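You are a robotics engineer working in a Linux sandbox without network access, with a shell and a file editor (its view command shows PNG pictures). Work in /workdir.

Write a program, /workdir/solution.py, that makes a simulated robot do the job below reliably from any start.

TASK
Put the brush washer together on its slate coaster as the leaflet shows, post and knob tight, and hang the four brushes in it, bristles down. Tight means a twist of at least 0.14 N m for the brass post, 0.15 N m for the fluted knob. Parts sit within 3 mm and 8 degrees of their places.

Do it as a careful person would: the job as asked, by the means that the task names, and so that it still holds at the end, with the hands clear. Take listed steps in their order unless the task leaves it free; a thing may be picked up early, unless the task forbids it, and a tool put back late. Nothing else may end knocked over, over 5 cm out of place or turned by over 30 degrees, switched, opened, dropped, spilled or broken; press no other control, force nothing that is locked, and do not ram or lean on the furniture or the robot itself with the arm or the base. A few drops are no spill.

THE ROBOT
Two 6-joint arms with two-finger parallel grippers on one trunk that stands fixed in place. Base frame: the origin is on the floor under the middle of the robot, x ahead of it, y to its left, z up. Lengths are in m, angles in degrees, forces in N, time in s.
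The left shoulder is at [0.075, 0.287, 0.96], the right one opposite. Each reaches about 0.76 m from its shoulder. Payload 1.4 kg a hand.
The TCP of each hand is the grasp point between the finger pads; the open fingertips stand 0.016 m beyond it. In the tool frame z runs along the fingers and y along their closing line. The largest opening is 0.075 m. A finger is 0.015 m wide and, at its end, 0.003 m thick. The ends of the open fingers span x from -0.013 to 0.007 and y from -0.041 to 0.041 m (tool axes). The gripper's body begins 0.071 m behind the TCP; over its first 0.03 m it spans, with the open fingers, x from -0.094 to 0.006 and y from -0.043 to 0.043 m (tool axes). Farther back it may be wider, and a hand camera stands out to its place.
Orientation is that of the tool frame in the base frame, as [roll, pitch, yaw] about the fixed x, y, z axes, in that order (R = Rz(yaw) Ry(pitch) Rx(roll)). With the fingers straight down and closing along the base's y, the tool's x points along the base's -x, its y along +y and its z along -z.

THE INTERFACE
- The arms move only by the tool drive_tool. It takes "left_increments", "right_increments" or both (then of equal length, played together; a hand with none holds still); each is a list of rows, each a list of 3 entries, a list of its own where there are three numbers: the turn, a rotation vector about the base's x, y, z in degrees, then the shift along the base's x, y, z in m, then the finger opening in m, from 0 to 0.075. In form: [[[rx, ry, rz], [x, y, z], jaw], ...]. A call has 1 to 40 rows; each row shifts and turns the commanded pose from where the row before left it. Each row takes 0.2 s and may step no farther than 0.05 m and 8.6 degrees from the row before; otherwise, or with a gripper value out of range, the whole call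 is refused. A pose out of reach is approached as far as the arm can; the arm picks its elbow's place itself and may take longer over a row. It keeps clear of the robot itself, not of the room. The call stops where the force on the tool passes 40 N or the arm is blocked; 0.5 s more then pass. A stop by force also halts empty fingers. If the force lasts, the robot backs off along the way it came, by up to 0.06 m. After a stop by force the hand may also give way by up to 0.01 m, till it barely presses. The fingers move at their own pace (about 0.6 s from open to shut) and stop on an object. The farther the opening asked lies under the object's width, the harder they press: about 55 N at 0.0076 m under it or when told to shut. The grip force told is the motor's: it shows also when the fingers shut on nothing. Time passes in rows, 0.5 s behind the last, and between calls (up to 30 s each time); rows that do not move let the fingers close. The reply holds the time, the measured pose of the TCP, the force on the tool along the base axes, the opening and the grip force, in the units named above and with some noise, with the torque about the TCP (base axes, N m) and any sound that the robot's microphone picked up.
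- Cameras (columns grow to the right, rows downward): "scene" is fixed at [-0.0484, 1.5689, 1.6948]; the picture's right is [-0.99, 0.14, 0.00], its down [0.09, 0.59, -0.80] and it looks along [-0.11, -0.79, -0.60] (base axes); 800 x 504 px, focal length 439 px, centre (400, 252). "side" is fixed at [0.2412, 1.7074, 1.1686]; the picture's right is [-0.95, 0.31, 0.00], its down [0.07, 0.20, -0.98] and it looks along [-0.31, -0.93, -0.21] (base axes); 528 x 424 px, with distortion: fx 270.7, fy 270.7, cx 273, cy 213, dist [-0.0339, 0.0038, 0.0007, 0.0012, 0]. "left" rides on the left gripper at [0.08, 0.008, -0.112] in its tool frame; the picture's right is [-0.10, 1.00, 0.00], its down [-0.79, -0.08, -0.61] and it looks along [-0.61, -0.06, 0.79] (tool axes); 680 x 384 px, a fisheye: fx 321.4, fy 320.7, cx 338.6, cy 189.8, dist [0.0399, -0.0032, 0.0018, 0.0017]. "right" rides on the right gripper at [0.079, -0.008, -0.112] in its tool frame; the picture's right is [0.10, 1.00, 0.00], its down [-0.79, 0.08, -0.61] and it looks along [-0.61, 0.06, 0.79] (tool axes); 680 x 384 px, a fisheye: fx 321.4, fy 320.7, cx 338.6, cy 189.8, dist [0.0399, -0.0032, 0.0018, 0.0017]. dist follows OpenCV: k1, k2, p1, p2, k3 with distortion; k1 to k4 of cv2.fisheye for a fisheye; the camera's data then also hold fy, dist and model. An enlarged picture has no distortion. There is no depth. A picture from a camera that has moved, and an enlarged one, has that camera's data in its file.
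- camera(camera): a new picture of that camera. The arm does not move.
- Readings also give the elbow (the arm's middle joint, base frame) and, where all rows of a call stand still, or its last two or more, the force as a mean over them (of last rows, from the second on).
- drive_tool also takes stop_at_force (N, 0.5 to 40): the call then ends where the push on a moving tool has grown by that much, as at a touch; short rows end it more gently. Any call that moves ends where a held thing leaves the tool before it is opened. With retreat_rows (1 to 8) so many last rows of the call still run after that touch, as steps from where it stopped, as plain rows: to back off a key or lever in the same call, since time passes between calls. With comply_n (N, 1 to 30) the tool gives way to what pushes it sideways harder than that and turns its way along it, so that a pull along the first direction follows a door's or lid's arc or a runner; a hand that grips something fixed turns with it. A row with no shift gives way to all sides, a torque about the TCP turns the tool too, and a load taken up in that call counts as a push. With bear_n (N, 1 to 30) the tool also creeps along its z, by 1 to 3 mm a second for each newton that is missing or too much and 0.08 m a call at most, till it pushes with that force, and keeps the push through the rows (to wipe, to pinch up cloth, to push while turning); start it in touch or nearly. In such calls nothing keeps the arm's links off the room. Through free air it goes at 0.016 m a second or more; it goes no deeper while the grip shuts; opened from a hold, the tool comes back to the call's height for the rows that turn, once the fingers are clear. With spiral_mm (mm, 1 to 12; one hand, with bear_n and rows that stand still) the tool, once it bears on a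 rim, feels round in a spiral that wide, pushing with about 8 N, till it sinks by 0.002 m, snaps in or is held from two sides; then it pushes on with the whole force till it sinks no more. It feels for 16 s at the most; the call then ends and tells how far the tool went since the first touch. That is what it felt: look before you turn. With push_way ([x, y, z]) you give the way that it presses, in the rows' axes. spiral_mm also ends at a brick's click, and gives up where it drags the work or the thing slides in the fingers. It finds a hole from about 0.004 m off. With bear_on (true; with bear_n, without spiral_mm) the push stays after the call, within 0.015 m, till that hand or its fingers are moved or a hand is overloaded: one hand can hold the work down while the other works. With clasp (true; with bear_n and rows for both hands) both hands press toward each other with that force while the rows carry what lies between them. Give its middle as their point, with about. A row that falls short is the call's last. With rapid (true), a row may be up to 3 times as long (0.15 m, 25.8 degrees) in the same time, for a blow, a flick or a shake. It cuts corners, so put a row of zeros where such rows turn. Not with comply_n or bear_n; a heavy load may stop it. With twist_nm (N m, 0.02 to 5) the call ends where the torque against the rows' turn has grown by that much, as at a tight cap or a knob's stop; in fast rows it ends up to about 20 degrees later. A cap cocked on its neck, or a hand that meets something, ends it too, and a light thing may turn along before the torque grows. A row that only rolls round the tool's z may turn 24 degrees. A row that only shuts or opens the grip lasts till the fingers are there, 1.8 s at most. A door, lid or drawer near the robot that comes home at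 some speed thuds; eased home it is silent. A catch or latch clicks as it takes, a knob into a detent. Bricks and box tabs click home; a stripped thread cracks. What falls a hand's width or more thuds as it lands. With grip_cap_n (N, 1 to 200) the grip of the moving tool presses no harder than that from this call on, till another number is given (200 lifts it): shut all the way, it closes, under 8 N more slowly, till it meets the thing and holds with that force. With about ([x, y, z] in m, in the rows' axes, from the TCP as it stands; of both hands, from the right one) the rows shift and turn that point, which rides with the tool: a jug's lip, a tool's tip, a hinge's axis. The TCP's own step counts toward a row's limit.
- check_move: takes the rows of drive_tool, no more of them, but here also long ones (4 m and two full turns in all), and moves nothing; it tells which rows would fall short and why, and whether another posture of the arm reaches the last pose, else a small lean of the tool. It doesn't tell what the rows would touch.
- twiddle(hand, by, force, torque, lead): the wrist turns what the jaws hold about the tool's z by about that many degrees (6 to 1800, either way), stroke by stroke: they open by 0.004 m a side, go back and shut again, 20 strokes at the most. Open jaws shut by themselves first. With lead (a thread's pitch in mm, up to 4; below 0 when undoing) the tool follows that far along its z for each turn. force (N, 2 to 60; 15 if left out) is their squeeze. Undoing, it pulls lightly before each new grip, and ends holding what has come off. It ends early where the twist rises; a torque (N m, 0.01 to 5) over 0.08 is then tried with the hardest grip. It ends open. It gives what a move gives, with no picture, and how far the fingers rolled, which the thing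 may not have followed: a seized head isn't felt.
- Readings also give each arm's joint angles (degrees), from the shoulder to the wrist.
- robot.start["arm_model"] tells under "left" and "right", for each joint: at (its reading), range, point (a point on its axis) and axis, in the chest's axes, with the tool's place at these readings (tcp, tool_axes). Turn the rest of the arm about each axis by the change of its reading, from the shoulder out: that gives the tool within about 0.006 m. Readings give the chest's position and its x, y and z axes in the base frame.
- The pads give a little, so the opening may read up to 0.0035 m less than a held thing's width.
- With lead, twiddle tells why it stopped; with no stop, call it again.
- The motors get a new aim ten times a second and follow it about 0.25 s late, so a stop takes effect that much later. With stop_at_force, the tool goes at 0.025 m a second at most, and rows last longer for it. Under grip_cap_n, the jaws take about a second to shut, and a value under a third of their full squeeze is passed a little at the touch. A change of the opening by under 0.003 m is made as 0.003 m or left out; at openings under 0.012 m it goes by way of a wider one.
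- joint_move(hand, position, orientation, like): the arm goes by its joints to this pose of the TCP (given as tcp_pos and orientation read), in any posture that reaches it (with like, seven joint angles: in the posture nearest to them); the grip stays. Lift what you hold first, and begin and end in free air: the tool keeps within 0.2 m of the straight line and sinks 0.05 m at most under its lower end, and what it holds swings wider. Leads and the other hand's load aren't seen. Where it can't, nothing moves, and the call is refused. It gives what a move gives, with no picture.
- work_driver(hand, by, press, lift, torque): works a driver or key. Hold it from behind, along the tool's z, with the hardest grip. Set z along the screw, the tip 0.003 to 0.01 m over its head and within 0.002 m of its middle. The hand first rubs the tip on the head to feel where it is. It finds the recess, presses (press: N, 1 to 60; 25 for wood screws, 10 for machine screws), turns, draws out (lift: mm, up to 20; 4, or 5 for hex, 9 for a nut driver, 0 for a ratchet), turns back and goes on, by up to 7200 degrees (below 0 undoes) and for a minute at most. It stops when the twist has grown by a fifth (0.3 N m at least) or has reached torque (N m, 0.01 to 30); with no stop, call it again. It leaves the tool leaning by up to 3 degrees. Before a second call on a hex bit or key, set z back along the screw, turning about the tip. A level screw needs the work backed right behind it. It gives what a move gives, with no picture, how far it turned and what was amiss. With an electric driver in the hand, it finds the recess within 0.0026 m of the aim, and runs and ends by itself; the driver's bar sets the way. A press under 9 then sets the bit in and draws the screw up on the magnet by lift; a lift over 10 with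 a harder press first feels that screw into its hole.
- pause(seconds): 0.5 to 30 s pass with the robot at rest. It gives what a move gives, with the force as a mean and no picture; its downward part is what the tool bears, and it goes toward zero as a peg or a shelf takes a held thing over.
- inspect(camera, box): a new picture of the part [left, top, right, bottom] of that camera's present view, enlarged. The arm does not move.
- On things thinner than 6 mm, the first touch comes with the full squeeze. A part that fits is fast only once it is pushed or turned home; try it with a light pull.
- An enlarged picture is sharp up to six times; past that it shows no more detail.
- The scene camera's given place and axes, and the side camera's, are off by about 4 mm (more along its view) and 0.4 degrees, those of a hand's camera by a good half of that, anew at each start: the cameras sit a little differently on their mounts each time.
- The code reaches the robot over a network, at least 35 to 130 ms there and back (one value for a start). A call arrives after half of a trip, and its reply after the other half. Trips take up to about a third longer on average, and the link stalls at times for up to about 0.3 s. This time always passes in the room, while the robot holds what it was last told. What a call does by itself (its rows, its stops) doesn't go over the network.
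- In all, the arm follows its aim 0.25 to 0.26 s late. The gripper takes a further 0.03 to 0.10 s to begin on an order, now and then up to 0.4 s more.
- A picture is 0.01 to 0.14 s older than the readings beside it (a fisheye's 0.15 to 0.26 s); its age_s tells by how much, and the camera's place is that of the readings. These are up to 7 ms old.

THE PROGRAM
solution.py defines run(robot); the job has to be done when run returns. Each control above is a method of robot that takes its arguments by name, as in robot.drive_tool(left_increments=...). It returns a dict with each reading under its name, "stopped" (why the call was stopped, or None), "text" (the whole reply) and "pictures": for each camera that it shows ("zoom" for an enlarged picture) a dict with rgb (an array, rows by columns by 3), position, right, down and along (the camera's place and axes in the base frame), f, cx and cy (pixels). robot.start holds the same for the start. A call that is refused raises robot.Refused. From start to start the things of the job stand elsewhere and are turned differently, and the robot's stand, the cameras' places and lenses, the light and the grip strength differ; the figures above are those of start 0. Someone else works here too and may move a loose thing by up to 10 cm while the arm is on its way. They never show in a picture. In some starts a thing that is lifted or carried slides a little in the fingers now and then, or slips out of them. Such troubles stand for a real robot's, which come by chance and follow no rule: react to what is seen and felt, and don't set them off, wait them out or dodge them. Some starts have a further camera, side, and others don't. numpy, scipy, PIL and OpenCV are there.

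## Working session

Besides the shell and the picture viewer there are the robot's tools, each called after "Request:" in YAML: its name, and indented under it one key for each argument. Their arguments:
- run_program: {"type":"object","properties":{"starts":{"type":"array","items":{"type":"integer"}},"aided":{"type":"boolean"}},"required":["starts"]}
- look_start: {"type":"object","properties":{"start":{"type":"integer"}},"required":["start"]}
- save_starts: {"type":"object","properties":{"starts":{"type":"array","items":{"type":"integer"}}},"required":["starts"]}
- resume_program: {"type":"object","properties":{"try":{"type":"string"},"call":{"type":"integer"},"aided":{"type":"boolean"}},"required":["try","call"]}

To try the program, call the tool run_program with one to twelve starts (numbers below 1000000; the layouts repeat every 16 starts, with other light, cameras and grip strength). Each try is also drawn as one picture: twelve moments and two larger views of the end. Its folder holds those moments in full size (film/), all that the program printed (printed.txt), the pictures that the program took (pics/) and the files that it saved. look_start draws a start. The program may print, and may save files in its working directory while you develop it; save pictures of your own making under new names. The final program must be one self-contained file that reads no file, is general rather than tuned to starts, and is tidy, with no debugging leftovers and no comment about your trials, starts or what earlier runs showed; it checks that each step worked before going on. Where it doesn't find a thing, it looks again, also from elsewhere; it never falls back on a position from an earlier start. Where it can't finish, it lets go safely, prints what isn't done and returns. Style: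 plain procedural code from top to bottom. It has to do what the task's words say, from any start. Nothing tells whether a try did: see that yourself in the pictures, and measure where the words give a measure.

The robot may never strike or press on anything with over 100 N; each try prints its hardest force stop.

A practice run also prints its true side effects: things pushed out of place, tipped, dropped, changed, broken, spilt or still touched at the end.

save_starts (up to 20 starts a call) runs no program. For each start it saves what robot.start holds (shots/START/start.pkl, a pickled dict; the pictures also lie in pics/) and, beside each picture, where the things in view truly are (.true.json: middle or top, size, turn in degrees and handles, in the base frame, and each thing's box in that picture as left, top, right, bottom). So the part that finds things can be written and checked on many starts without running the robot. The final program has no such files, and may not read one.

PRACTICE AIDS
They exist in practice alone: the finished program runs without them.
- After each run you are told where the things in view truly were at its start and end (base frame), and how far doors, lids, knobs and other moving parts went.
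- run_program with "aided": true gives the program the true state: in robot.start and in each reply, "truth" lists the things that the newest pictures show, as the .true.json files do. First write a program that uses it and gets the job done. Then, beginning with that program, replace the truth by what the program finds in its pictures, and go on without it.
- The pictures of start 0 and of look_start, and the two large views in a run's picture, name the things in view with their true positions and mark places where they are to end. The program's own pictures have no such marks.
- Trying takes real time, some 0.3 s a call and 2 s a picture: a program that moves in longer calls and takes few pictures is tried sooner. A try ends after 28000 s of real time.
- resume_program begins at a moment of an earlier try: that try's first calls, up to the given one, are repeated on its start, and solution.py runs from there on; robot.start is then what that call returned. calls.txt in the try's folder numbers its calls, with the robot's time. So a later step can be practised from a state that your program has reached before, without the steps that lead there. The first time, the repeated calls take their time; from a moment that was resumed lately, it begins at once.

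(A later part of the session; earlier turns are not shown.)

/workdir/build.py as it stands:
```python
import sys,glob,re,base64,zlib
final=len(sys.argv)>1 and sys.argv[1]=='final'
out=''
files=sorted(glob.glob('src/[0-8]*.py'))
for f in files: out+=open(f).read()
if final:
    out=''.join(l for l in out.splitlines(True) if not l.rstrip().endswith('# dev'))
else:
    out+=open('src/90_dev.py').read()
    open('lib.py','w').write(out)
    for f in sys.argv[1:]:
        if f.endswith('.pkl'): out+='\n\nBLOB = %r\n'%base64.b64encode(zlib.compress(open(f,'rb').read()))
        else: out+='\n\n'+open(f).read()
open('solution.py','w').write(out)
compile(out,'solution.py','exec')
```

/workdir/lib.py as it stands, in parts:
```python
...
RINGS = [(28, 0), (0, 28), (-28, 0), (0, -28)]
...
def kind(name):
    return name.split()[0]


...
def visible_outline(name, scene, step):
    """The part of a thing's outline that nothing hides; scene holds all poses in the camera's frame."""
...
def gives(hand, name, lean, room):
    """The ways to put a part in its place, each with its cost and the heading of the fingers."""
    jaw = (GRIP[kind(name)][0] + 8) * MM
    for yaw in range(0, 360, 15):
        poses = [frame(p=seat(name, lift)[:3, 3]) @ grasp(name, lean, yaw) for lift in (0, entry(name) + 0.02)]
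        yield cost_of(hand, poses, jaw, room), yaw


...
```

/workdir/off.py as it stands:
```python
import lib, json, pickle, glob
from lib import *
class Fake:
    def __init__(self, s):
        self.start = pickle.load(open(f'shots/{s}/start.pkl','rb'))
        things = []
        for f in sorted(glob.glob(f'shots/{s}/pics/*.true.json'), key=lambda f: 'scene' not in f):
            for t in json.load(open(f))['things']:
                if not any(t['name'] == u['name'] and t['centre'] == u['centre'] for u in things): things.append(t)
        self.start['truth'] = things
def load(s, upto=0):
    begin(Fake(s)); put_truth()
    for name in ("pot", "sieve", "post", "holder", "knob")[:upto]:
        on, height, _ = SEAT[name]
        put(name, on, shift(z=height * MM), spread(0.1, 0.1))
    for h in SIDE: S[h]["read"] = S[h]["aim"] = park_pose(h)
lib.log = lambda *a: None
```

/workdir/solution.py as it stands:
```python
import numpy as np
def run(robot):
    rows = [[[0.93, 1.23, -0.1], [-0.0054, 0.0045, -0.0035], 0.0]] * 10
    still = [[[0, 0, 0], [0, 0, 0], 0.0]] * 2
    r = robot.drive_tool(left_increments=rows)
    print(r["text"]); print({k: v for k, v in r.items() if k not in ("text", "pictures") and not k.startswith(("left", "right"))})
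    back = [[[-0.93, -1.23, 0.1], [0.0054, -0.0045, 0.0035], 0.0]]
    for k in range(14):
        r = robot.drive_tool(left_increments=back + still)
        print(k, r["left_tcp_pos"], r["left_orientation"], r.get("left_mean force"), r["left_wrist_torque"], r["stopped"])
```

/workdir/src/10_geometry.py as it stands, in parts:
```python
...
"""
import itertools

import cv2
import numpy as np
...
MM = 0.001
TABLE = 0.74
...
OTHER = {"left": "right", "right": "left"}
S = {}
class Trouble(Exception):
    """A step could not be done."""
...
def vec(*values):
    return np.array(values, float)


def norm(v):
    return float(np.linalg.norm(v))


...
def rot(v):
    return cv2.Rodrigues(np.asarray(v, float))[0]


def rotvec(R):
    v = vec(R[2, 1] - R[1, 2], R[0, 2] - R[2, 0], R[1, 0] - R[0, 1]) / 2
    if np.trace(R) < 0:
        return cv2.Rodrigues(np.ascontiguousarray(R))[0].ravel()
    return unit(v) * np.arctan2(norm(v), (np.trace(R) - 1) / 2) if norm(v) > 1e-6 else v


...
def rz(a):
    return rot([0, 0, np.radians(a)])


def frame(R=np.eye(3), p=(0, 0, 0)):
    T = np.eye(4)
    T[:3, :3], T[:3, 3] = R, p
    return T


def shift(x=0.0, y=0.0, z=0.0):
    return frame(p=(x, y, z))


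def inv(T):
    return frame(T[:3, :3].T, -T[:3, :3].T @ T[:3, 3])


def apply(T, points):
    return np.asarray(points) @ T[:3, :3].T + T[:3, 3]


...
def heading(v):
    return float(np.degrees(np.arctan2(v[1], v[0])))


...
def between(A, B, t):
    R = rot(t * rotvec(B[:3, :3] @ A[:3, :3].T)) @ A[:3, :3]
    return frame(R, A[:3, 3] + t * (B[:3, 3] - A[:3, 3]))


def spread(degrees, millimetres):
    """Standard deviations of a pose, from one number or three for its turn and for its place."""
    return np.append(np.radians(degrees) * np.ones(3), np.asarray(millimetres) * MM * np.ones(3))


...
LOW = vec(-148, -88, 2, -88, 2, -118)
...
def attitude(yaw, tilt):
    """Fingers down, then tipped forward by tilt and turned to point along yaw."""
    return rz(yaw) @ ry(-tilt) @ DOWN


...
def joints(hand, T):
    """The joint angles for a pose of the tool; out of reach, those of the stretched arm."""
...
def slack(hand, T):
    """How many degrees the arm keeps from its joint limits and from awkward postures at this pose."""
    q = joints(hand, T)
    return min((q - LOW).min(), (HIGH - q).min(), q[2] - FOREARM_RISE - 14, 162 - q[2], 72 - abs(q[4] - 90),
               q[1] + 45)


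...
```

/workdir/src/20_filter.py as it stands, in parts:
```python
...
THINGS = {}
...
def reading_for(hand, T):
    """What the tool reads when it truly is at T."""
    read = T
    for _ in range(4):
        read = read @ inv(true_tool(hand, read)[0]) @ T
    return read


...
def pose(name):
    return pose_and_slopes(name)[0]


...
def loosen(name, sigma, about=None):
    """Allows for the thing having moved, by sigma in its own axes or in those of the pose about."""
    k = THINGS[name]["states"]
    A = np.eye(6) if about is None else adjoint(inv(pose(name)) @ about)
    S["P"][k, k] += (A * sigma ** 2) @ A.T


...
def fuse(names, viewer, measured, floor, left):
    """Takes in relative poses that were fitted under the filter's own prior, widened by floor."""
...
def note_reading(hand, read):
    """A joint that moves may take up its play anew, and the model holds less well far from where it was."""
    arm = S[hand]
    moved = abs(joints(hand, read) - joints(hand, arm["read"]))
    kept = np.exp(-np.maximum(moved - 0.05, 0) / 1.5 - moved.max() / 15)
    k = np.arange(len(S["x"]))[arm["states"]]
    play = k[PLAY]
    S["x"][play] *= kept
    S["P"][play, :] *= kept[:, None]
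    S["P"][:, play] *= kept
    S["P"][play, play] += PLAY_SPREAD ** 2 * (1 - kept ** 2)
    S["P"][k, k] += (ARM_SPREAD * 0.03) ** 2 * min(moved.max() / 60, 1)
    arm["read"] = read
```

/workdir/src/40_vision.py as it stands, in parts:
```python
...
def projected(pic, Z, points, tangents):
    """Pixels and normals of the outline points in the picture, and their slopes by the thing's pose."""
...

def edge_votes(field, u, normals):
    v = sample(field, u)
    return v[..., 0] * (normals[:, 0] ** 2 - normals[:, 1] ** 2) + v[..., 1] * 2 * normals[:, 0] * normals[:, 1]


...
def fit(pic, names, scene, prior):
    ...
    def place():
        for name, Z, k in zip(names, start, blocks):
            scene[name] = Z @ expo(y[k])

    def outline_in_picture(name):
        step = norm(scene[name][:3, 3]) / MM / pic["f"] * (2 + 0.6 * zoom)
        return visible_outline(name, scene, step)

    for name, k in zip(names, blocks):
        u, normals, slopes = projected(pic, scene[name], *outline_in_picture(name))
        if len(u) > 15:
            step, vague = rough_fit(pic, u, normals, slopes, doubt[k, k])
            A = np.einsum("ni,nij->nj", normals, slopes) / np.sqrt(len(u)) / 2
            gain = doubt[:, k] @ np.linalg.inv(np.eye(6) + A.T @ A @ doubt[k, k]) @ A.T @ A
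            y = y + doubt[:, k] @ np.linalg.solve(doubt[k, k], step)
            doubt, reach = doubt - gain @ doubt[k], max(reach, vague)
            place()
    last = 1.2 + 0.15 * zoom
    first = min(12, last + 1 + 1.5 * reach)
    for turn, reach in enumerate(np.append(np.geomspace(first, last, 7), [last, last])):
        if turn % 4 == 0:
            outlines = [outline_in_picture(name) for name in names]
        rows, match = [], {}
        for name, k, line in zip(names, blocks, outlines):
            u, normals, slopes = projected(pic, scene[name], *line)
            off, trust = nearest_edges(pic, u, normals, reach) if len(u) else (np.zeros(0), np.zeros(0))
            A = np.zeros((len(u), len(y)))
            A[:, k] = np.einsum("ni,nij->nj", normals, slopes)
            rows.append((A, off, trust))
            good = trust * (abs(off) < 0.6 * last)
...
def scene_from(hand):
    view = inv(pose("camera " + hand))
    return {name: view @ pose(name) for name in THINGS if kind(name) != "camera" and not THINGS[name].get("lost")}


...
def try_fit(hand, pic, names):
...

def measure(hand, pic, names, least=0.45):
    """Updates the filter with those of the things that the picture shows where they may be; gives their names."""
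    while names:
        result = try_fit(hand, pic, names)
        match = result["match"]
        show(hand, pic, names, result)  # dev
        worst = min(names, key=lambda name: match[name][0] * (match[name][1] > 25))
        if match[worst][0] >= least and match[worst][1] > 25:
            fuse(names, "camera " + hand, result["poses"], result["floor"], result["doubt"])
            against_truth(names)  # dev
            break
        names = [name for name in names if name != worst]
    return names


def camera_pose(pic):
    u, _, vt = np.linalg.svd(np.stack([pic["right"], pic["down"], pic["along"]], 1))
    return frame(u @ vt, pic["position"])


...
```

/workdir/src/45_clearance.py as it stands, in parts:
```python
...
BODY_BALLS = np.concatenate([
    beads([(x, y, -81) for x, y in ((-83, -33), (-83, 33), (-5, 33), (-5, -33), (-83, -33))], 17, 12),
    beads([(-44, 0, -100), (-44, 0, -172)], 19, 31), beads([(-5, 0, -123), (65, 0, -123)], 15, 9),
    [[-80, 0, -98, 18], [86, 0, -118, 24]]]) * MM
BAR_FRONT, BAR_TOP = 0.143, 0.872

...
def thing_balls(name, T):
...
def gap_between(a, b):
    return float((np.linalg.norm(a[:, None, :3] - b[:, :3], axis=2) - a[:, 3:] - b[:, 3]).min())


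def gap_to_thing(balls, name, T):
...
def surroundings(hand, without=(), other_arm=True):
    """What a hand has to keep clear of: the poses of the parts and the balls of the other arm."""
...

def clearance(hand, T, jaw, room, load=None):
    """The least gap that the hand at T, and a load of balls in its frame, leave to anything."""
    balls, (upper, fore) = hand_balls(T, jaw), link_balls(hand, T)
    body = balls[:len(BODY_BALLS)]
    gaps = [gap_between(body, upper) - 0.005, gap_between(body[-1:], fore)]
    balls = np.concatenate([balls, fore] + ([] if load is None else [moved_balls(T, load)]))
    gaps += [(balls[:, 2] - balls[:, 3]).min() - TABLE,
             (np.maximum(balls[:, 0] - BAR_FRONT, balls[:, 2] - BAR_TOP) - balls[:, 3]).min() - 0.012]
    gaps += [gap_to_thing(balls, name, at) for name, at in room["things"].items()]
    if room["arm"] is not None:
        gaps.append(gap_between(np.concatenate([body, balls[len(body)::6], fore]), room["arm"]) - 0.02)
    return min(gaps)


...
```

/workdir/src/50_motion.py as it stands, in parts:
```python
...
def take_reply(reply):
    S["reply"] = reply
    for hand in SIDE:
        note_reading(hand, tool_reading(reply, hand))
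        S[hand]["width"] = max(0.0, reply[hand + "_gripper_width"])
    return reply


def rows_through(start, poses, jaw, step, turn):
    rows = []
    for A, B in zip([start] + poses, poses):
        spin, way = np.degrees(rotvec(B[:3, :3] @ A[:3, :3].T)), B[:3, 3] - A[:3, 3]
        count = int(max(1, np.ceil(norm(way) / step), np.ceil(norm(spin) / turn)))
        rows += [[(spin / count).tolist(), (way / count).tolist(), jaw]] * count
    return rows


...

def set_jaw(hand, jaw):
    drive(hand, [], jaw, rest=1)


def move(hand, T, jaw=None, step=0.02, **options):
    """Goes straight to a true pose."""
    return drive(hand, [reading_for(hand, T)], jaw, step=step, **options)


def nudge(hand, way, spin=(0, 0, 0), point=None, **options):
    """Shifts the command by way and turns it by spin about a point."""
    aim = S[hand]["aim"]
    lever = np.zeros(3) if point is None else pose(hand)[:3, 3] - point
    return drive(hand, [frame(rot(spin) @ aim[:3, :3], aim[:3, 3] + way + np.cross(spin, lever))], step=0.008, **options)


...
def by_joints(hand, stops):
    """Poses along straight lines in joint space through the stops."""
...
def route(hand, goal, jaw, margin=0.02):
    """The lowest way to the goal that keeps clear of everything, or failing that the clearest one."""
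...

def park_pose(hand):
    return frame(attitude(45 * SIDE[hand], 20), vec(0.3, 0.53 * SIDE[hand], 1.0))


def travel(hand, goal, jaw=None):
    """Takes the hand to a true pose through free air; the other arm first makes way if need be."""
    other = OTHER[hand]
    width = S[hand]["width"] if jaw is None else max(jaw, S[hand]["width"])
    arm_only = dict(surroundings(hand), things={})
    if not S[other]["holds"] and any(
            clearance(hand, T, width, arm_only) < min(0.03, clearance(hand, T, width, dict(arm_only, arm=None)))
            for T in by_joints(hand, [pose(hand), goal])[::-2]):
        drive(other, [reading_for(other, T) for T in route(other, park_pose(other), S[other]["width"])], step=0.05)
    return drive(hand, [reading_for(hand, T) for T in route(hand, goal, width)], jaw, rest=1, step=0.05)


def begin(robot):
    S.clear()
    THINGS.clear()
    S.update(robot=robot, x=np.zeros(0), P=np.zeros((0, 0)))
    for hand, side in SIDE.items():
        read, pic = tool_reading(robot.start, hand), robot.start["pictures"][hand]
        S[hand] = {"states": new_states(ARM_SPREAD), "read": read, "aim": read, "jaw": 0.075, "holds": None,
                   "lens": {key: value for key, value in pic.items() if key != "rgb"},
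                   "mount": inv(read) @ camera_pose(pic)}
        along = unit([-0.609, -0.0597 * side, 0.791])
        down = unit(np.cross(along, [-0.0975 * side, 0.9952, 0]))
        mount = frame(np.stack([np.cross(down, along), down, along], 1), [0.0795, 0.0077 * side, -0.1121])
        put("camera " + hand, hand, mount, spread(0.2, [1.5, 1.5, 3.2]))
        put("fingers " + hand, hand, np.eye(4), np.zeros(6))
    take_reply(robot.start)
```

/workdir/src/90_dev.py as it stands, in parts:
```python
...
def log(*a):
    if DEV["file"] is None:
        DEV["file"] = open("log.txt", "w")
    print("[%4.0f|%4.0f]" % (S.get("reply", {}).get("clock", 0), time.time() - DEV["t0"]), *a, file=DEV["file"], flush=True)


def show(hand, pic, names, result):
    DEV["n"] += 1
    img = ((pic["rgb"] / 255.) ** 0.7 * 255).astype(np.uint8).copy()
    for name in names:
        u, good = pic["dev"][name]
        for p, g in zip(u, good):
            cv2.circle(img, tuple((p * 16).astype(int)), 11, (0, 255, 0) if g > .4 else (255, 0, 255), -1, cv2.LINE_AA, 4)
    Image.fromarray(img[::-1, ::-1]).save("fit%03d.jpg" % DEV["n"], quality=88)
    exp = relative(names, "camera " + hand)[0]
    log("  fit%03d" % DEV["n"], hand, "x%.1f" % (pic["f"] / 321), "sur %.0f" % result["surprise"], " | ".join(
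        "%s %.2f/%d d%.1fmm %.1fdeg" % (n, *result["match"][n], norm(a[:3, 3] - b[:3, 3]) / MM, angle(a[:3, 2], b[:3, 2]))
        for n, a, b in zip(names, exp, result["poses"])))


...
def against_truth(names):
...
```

```bash
cd /workdir && python3 - <<'E'
def sub(f, a, b, n=1):
    s=open(f).read(); assert a in s, (f, a); open(f,'w').write(s.replace(a,b) if n==0 else s.replace(a,b,n))
sub('src/10_geometry.py','import itertools\n','import itertools\nimport re\n')
sub('src/10_geometry.py','''    q = joints(hand, T)
    return min((q - LOW)''','''    q = joints(hand, T) + S[hand]["bias"]
    return min((q - LOW)''')
sub('src/20_filter.py','''    arm["read"] = read
''','''    arm["read"] = read
    arm["bias"] = np.clip(joints(hand, read) - joints(hand, pose(hand)), -7, 7) * [1, 0, 0, 1, 1, 1]
''')
# clearance: the robot's own bar on its own
sub('src/45_clearance.py','''def clearance(hand, T, jaw, room, load=None):''','''def gap_to_bar(balls):
    return float((np.maximum(balls[:, 0] - BAR_FRONT, balls[:, 2] - BAR_TOP) - balls[:, 3]).min())


def clearance(hand, T, jaw, room, load=None):''')
sub('src/45_clearance.py','''    gaps += [(balls[:, 2] - balls[:, 3]).min() - TABLE,
             (np.maximum(balls[:, 0] - BAR_FRONT, balls[:, 2] - BAR_TOP) - balls[:, 3]).min() - 0.012]
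''','''    gaps += [(balls[:, 2] - balls[:, 3]).min() - TABLE, gap_to_bar(balls)]
''')
sub('src/45_clearance.py','BAR_FRONT, BAR_TOP = 0.143, 0.872','BAR_FRONT, BAR_TOP = 0.163, 0.892')
sub('src/45_clearance.py','''    body = balls[:len(BODY_BALLS)]
''','''    body = balls[:len(BODY_BALLS)]
''')
s=open('src/50_motion.py').read()
a=s.index('def rows_through'); b=s.index('def set_jaw')
s=s[:a]+'''def in_steps(start, poses, step, turn):
    """The poses with as many more between them as the limits of a row call for."""
    fine = []
    for A, B in zip([start] + poses, poses):
        spin = np.degrees(norm(rotvec(B[:3, :3] @ A[:3, :3].T)))
        count = int(max(1, np.ceil(norm(B[:3, 3] - A[:3, 3]) / step), np.ceil(spin / turn)))
        fine += [between(A, B, (i + 1) / count) for i in range(count)]
    return fine


def drive(hand, poses, jaw=None, rest=0, step=0.04, turn=8.4, **options):
    """Sends the commanded pose (as it reads) through poses, and then lets it rest for some rows."""
    arm = S[hand]
    arm["jaw"] = arm["jaw"] if jaw is None else float(np.clip(jaw, 0, 0.075))
    poses = [arm["aim"]] + in_steps(arm["aim"], poses, step, turn)
    poses += poses[-1:] * rest
    rows = [[np.degrees(rotvec(B[:3, :3] @ A[:3, :3].T)).tolist(), (B - A)[:3, 3].tolist(), arm["jaw"]]
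            for A, B in zip(poses, poses[1:])]
    for first in range(0, len(rows), 40):
        reply = take_reply(S["robot"].drive_tool(**{hand + "_increments": rows[first:first + 40]}, **options))
        arm["aim"] = poses[min(first + 40, len(rows))]
        note_text(reply)  # dev
        short = re.search(r"as far as the arm can: row (\\d+)", reply["text"])
        if reply["stopped"]:
            for side in SIDE:
                S[side]["aim"] = S[side]["read"]
            raise Trouble(reply["stopped"])
        if short:
            row = first + int(short[1])
            arm["aim"] = between(poses[row - 1], poses[row], 0.5)
            if norm((arm["aim"] - arm["read"])[:3, 3]) < 0.03:
                arm["aim"] = arm["read"]
            raise Trouble("a pose was out of reach of the %s arm" % hand)


'''+s[b:]
s=s.replace('''    return drive(hand, [reading_for(hand, T)], jaw, step=step, **options)''','''    drive(hand, [reading_for(hand, T)], jaw, step=step, **options)''')
s=s.replace('''    return drive(hand, [frame(rot(spin) @ aim''','''    drive(hand, [frame(rot(spin) @ aim''')
a=s.index('def park_pose'); b=s.index('def begin')
s=s[:a]+'''def park_pose(hand):
    return frame(attitude(45 * SIDE[hand], 20), vec(0.3, 0.53 * SIDE[hand], 1.0))


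def follow(hand, poses, jaw=None):
    drive(hand, [reading_for(hand, T) for T in poses], jaw, rest=1, step=0.05)


def park(hand):
    follow(hand, route(hand, park_pose(hand), S[hand]["width"]))


def travel(hand, goal, jaw=None):
    """Takes the hand to a true pose through free air; the other arm first makes way if need be."""
    other = OTHER[hand]
    width = S[hand]["width"] if jaw is None else max(jaw, S[hand]["width"])
    arm_only = dict(surroundings(hand), things={})
    if not S[other]["holds"] and any(
            clearance(hand, T, width, arm_only) < min(0.03, clearance(hand, T, width, dict(arm_only, arm=None)))
            for T in by_joints(hand, [pose(hand), goal])[::-2]):
        park(other)
    follow(hand, route(hand, goal, width), jaw)


'''+s[b:]
s=s.replace('''"holds": None,
''','''"holds": None,
                   "bias": np.zeros(6),
''')
open('src/50_motion.py','w').write(s)

s=open('src/40_vision.py').read()
a=s.index('def measure('); b=s.index('def camera_pose')
s=s[:a]+'''def edges_in(pic, name, scene):
    return projected(pic, scene[name], *visible_outline(name, scene, outline_step(pic, scene[name])))


def measure(hand, pic, names, least=0.45):
    """Updates the filter with those of the things that the picture shows where they may be; gives their names."""
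    scene = scene_from(hand)
    names = [name for name in names if len(edges_in(pic, name, scene)[0]) > 25]
    while names:
        result = try_fit(hand, pic, names)
        match = result["match"]
        show(hand, pic, names, result)  # dev
        worst = min(names, key=lambda name: match[name][0] * (match[name][1] > 25))
        if match[worst][0] >= least and match[worst][1] > 25:
            fuse(names, "camera " + hand, result["poses"], result["floor"], result["doubt"])
            against_truth(names)  # dev
            break
        names = [name for name in names if name != worst]
    return names


def measure_turn(hand, pic, name):
    """Finds how a part of known place is turned about its axis."""
    scene, field = scene_from(hand), cv2.GaussianBlur(pic["field"], (0, 0), 2)

    def votes(turn):
        u, normals, _ = edges_in(pic, name, {**scene, name: scene[name] @ frame(rz(turn))})
        return edge_votes(field, u, normals).mean() if len(u) > 25 else -1

    THINGS[name]["at"] = THINGS[name]["at"] @ frame(rz(max(range(-45, 45, 3), key=votes)))
    loosen(name, spread([0, 0, 2], 0))
    return measure(hand, pic, [name])


'''+s[b:]
s=s.replace('''    def outline_in_picture(name):
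        step = norm(scene[name][:3, 3]) / MM / pic["f"] * (2 + 0.6 * zoom)
        return visible_outline(name, scene, step)

''','')
s=s.replace('''        u, normals, slopes = projected(pic, scene[name], *outline_in_picture(name))
        if len(u) > 15:''','''        u, normals, slopes = edges_in(pic, name, scene)
        if len(u) > 15:''')
s=s.replace('''[outline_in_picture(name) for name in names]''','''[visible_outline(name, scene, outline_step(pic, scene[name])) for name in names]''')
# move edges_in before fit
e=s.index('def edges_in'); f=s.index('def measure(')
blk=s[e:f]; s=s[:e]+s[f:]
s=s.replace('def edge_votes','''def outline_step(pic, Z):
    return norm(Z[:3, 3]) / MM * (2 / pic["f"] + 0.6 / 321)


'''+blk+'def edge_votes',1)
open('src/40_vision.py','w').write(s)
sub('src/90_dev.py','def show(','''def note_text(reply):
    for line in reply["text"].splitlines():
        if not re.match(r"(clock|chest|truth|(left|right)(_| joints allow))", line):
            log("  TEXT", line[:300])


def show(''')
E
cat > src/60_handling.py <<'E'


# ---------------------------------------------------------------- planning how to carry a part

# Per part, in mm: its width in the grip, the fingers' play round it, how far beyond the TCP its axis lies,
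# and the height of that point (of the holder and the knob: of the fingertips).
GRIP = {"pot": (8, 24, 4, 46), "sieve": (18, 20, 6, 32), "post": (16, 22, 4, 40), "holder": (22, 22, 8, 12),
        "knob": (26, 22, 8, 2.5), "brush": (11.5, 16, 7, 134)}
# What it sits on, and in mm: at what height, at what height it first meets it, and at what height it is let go.
SEAT = {"pot": ("coaster", 16, 23, 16), "sieve": ("pot", 4, 56, 4), "post": ("pot", 44, 55, 49),
        "holder": ("post", 52, 85, 52), "knob": ("post", 74, 85, 79), "brush": ("holder", -66, 10, -61)}


def opening(name):
    width, play = GRIP[kind(name)][:2]
    return (width + play) * MM


def grasp(name, lean, spin):
    """The tool's pose in a part's frame, its fingers leaning so far from the part's axis."""
    depth, height = GRIP[kind(name)][2:]
    if kind(name) in ("holder", "knob"):
        height += (16 - depth) * np.cos(np.radians(lean)) + 6 * abs(np.sin(np.radians(lean)))
    return frame(attitude(spin, lean), (0, 0, height * MM)) @ shift(z=-depth * MM)


def grip_pose(name, at, lean, spin):
    """The tool's pose for taking a part that is at a pose, with the fingertips clear of the table."""
    T = at @ grasp(name, lean, spin)
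    corners = apply(T, [(x, y * opening(name) / 2, 0.016) for x in (0.006, -0.007) for y in (-1.15, 1.15)])
    return shift(z=float(np.clip(TABLE + 1.2 * MM - corners[:, 2].min(), 0, 0.007))) @ T


def seat(name, lift=0.0):
    """Where a part belongs, or that far above."""
    on, height = SEAT[kind(name)][:2]
    x, y = RINGS[THINGS[name]["ring"]] if kind(name) == "brush" else (0, 0)
    return pose(on) @ shift(x * MM, y * MM, height * MM + lift)


def entry(name):
    return (SEAT[kind(name)][2] - SEAT[kind(name)][1]) * MM


def release(name):
    return (SEAT[kind(name)][3] - SEAT[kind(name)][1]) * MM


def withdrawn(T):
    return shift(z=0.02) @ T @ shift(z=-0.03)


def cost_of(hand, poses, jaw, room):
    """How awkward it is to pass through these poses; infinite where it can't be done."""
    free = gap = 1e3
    for T in poses:
        free = min(free, slack(hand, T))
        if free < 3:
            return np.inf
    for T in poses:
        gap = min(gap, clearance(hand, T, jaw, room))
        if gap < 0.001:
            return np.inf
    q = joints(hand, poses[0])
    return max(0, 16 - free) / 6 + max(0, 0.012 - gap) / 0.006 + (q[5] / 80) ** 2 + ((q[4] - 90) / 50) ** 2


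def leans(name, at):
    if at[2, 2] > 0.7 and kind(name) != "brush":
        return range(10, 65, 5)
    return range(20 if at[2, 2] > 0.3 else 55, 130, 5)


def best_take(hand, name, at, lean, room):
    """The cost and the spin of the best way to take a part that is at a pose."""
    options = [(np.inf, 0)]
    level = heading(at[2, :2] * -1)
    for spin in range(30, 390, 60) if name == "post" and at[2, 2] > 0.7 else level + np.arange(0, 360, 15):
        T = grip_pose(name, at, lean, spin)
        if T[2, 2] < -0.4 and abs(T[2, 1]) < 0.3:
            poses = [T, T @ shift(z=-0.03), T @ shift(z=-0.06), shift(z=0.04) @ T]
            options.append((cost_of(hand, poses, opening(name), room) + (T[2, 1] / 0.25) ** 2, spin))
    return min(options)


def best_give(hand, name, lean, room):
    """The cost and the fingers' heading of the best way to put a part in its place."""
    options = []
    for yaw in range(0, 360, 15):
        T = frame(p=seat(name, release(name))[:3, 3]) @ grasp(name, lean, yaw)
        poses = [T, shift(z=entry(name) + 0.02) @ T, withdrawn(T)]
        options.append((cost_of(hand, poses, (GRIP[kind(name)][0] + 10) * MM, room), yaw))
    return min(options)


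def lean_cost(name, lean):
    return ((lean - (65 if kind(name) == "brush" else 20)) / 25) ** 2


def give_costs(name):
    rooms = {hand: surroundings(hand, [name], other_arm=False) for hand in SIDE}
    return {(hand, lean): best_give(hand, name, lean, rooms[hand])[0] + lean_cost(name, lean)
            for hand in SIDE for lean in leans(name, pose(name))}


def plan_carry(name, at, gives):
    """The cost, hand, lean and spin of the best way to carry a part from a pose to its place."""
    best = np.inf, None, None, None
    for (hand, lean), give in sorted(gives.items(), key=lambda item: item[1]):
        if give < best[0]:
            take, spin = best_take(hand, name, at, lean, surroundings(hand, [name], other_arm=False))
            best = min(best, (take + give, hand, lean, spin), key=lambda option: option[0])
    return best


def on_table(name, R, x, y):
    """The pose of a part that rests on the table, turned so, with its grip over a point."""
    at = frame(R, vec(x, y, 0) - R[:, 2] * GRIP[kind(name)][3] * MM)
    balls = thing_balls(name, at)
    return shift(z=TABLE - (balls[:, 2] - balls[:, 3]).min()) @ at


def free_spots(hand, name, G):
    """Places on the table where a hand can put down a part that it holds at G, best first, with their costs."""
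    room, now, spots = surroundings(hand, [name], other_arm=False), pose(name), []
    taken = np.array(S["taken"] + [(9, 9, 0, 0)])
    for x, y, turn in itertools.product(np.arange(0.27, 0.52, 0.04), np.arange(-0.52, 0.53, 0.04), range(0, 360, 30)):
        at = on_table(name, rz(turn) @ now[:3, :3], x, y)
        T = at @ G
        if slack(hand, T) > 8 and slack(hand, shift(z=0.04) @ T) > 8:
            balls = thing_balls(name, at)
            gap = min([gap_between(balls, taken), balls[:, 0].min() - 0.21, 0.58 - balls[:, 0].max()]
                      + [gap_to_thing(balls, *item) for item in room["things"].items()])
            if gap > 0.02:
                q = joints(hand, T)
                spots.append((max(0, 0.05 - gap) / 0.02 + norm((at - now)[:2, 3]) / 0.4 + (q[5] / 90) ** 2, at))
    return sorted(spots, key=lambda spot: spot[0]), room


def plan_relay(name, gives):
    """The cost, hand, lean and spin for taking a part, and where to put it down for a better grip."""
    best = np.inf, None, None, None, None
    for hand in SIDE:
        room = surroundings(hand, [name], other_arm=False)
        take, spin, lean = min(best_take(hand, name, pose(name), lean, room) + (lean,)
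                               for lean in leans(name, pose(name)))
        if take < best[0]:
            G = inv(pose(name)) @ grip_pose(name, pose(name), lean, spin)
            spots = free_spots(hand, name, G)[0]
            few = dict(sorted(gives.items(), key=lambda item: item[1])[:6])
            for cost, at in spots[::len(spots) // 60 + 1]:
                cost += take + cost_of(hand, [shift(z=0.003) @ at @ G], opening(name), room)
                if cost + min(few.values()) < best[0]:
                    best = min(best, (cost + plan_carry(name, at, few)[0], hand, lean, spin, at),
                               key=lambda option: option[0])
    return best
E
cat > t.py <<'E'
from off import *
import sys,time
for s in range(16):
    out=[]
    for i,name in enumerate(("pot", "sieve", "post", "holder", "knob")):
        load(s,i); S["taken"]=[]; g=give_costs(name); p=plan_carry(name,pose(name),g)
        out.append("%s %.1f %s%s"%(name,p[0],(p[1] or '-')[0],p[2]))
    load(s,5)
    S["taken"]=[(*apply(pose(b),[0,0,.085]),0.045) for b in THINGS if kind(b)=="brush"]
    for b in ("brush 0","brush 3"):
        THINGS[b]["ring"]=0; t=time.time(); g=give_costs(b); t1=time.time(); p=plan_carry(b,pose(b),g); t2=time.time(); r=plan_relay(b,g)
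        out.append("| %.1f %s%s relay %.1f %s %s %s dir %.0f (%.0f %.0f %.0f s)"%(p[0],(p[1] or '-')[0],p[2],r[0],r[1],r[2],apply(r[4],[0,0,.134])[:2] if r[1] else '',heading(r[4][:3,2]) if r[1] else 0,t1-t,t2-t1,time.time()-t2))
    print(s,*out,flush=True)
E
python3 build.py; timeout 560 python3 t.py
```

```text
Traceback (most recent call last):
  File "/workdir/t.py", line 6, in <module>
    load(s,i); S["taken"]=[]; g=give_costs(name); p=plan_carry(name,pose(name),g)
    ~~~~^^^^^
  File "/workdir/off.py", line 14, in load
    on, height, _ = SEAT[name]
    ^^^^^^^^^^^^^
ValueError: too many values to unpack (expected 3)
```

```bash
cd /workdir && sed -i 's/on, height, _ = SEAT\[name\]/on, height = SEAT[name][:2]/' off.py && sed -i 's/on, height, _ = SEAT\[name\]/on, height = SEAT[name][:2]/' src/70_screwing.py && timeout 570 python3 t.py
```

```text
0 pot 0.0 r25 sieve 0.5 l30 post 0.7 l20 holder 0.0 l20 knob 1.9 r20 | 5.6 r90 relay inf None None  dir 0 (0 0 1 s) | 4.5 r90 relay inf None None  dir 0 (0 0 1 s)
1 pot 0.4 r35 sieve 0.3 l20 post 0.6 l20 holder 0.0 l20 knob 1.9 r25 | 2.6 r90 relay inf None None  dir 0 (0 0 1 s) | 1.6 r85 relay inf None None  dir 0 (0 0 1 s)
2 pot 0.1 l15 sieve 0.3 l20 post 0.6 l20 holder 0.0 l20 knob 1.9 r20 | 1.9 r85 relay inf None None  dir 0 (0 0 1 s) | 1.9 r85 relay inf None None  dir 0 (0 0 1 s)
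3 pot 0.1 r25 sieve 0.4 l20 post 0.7 l15 holder 0.0 l20 knob 1.9 l20 | 3.9 r85 relay inf None None  dir 0 (0 0 1 s) | 3.3 r85 relay inf None None  dir 0 (0 0 1 s)
4 pot 0.1 l15 sieve 0.3 l20 post 0.6 l15 holder 0.0 l20 knob 2.3 r35 | inf -None relay inf None None  dir 0 (0 0 1 s) | inf -None relay inf None None  dir 0 (0 0 1 s)
5 pot 0.1 l15 sieve 0.3 l20 post 0.7 l15 holder 0.0 l20 knob 1.9 r20 | 0.9 r75 relay inf None None  dir 0 (0 0 1 s) | 0.6 r70 relay inf None None  dir 0 (0 0 1 s)
6 pot 0.1 r15 sieve 0.3 r20 post 1.5 r45 holder 0.0 r20 knob 1.9 r15 | 2.1 r85 relay inf None None  dir 0 (0 0 1 s) | 3.8 r90 relay inf None None  dir 0 (0 0 1 s)
7 pot 0.0 l20 sieve 0.3 l20 post 0.6 l20 holder 0.1 l25 knob 2.1 l30 | 1.5 r85 relay inf None None  dir 0 (0 0 1 s) | 1.5 r85 relay inf None None  dir 0 (0 0 1 s)
8 pot 0.1 r25 sieve 0.3 l20 post 0.6 l15 holder 0.0 l20 knob 4.8 r50 | 1.8 r90 relay inf None None  dir 0 (0 0 1 s) | 1.0 r85 relay inf None None  dir 0 (0 0 1 s)
9 pot 0.0 l20 sieve 0.5 l30 post 0.6 l20 holder 0.0 l20 knob 2.5 r40 | 0.9 r85 relay inf None None  dir 0 (0 0 1 s) | 1.5 r90 relay inf None None  dir 0 (0 0 1 s)
10 pot 0.0 l20 sieve 0.3 l20 post 0.7 l15 holder 0.0 l20 knob 1.9 l20 | 4.5 r95 relay inf None None  dir 0 (0 0 1 s) | 1.2 r90 relay inf None None  dir 0 (0 0 1 s)
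11 pot 0.6 r35 sieve 0.3 l20 post 0.6 l20 holder 0.0 l20 knob 1.8 l20 | 3.1 r85 relay inf None None  dir 0 (0 0 1 s) | 2.2 r80 relay inf None None  dir 0 (0 0 1 s)
12 pot 0.0 l20 sieve 0.3 l20 post 0.6 l20 holder 0.1 l25 knob 1.9 l20 | 2.2 r90 relay inf None None  dir 0 (0 0 1 s) | 2.2 r90 relay inf None None  dir 0 (0 0 1 s)
13 pot 0.6 l40 sieve 0.4 r25 post 1.2 l40 holder 1.6 l45 knob 2.5 r40 | 0.9 r80 relay inf None None  dir 0 (0 0 1 s) | 0.8 r80 relay inf None None  dir 0 (0 0 1 s)
14 pot 0.0 l15 sieve 0.3 l20 post 0.6 l20 holder 0.0 l20 knob 1.9 l20 | inf -None relay inf None None  dir 0 (0 0 1 s) | inf -None relay inf None None  dir 0 (0 0 1 s)
15 pot 0.1 r15 sieve 0.3 l20 post 0.6 l20 holder 3.3 r50 knob 1.9 r15 | 2.6 r85 relay inf None None  dir 0 (0 0 1 s) | 1.2 r80 relay inf None None  dir 0 (0 0 1 s)
```

```bash
cd /workdir && python3 - <<'E'
def sub(f, a, b, n=1):
    s=open(f).read(); assert a in s, (f, a); open(f,'w').write(s.replace(a,b,n))
f='src/60_handling.py'
sub(f,'''def grip_pose(name, at, lean, spin):
    """The tool's pose for taking a part that is at a pose, with the fingertips clear of the table."""
    T = at @ grasp(name, lean, spin)
    corners = apply(T, [(x, y * opening(name) / 2, 0.016) for x in (0.006, -0.007) for y in (-1.15, 1.15)])
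    return shift(z=float(np.clip(TABLE + 1.2 * MM - corners[:, 2].min(), 0, 0.007))) @ T
''','''def off_table(name, T):
    """The tool's pose, raised a little if the fingertips would touch the table."""
    corners = apply(T, [(x, y * (opening(name) / 2 + 0.003), 0.016) for x in (0.006, -0.007) for y in (-1, 1)])
    return shift(z=float(np.clip(TABLE + 1.2 * MM - corners[:, 2].min(), 0, 0.008))) @ T


def grip_pose(name, at, lean, spin):
    return off_table(name, at @ grasp(name, lean, spin))
''')
sub(f,'[shift(z=0.003) @ at @ G]','[off_table(name, at @ G)]')
sub(f,'''    return sorted(spots, key=lambda spot: spot[0]), room''','''    return sorted(spots, key=lambda spot: spot[0])''')
sub(f,'free_spots(hand, name, G)[0]','free_spots(hand, name, G)')
E
python3 build.py; sed -i 's/for s in range(16)/for s in (0,3,4,6,10,14)/' t.py; timeout 570 python3 t.py | cut -d'|' -f2-
```

```text
 5.6 r90 relay 4.8 right 95 [ 0.35 -0.44] dir -67 (0 0 2 s) | 4.5 r90 relay 4.8 right 95 [ 0.35 -0.4 ] dir -37 (0 0 2 s)
 3.9 r85 relay 4.9 right 90 [ 0.31 -0.4 ] dir -67 (0 0 2 s) | 3.3 r85 relay 5.1 right 90 [ 0.27 -0.16] dir 83 (0 0 1 s)
 inf -None relay 5.4 right 120 [ 0.35 -0.16] dir 58 (0 0 1 s) | inf -None relay 5.1 right 110 [ 0.39 -0.32] dir -32 (0 0 1 s)
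 2.1 r85 relay 4.6 right 90 [ 0.31 -0.52] dir -87 (0 0 1 s) | 3.8 r90 relay 5.1 right 95 [ 0.31 -0.52] dir -87 (0 0 1 s)
 4.5 r95 relay 5.2 right 105 [ 0.31 -0.08] dir 76 (0 0 2 s) | 1.2 r90 relay 4.7 right 90 [ 0.39 -0.36] dir -44 (0 0 1 s)
 inf -None relay 4.8 right 100 [ 0.39 -0.32] dir -39 (0 0 1 s) | inf -None relay 4.9 right 105 [ 0.35 -0.16] dir 51 (0 0 1 s)
```

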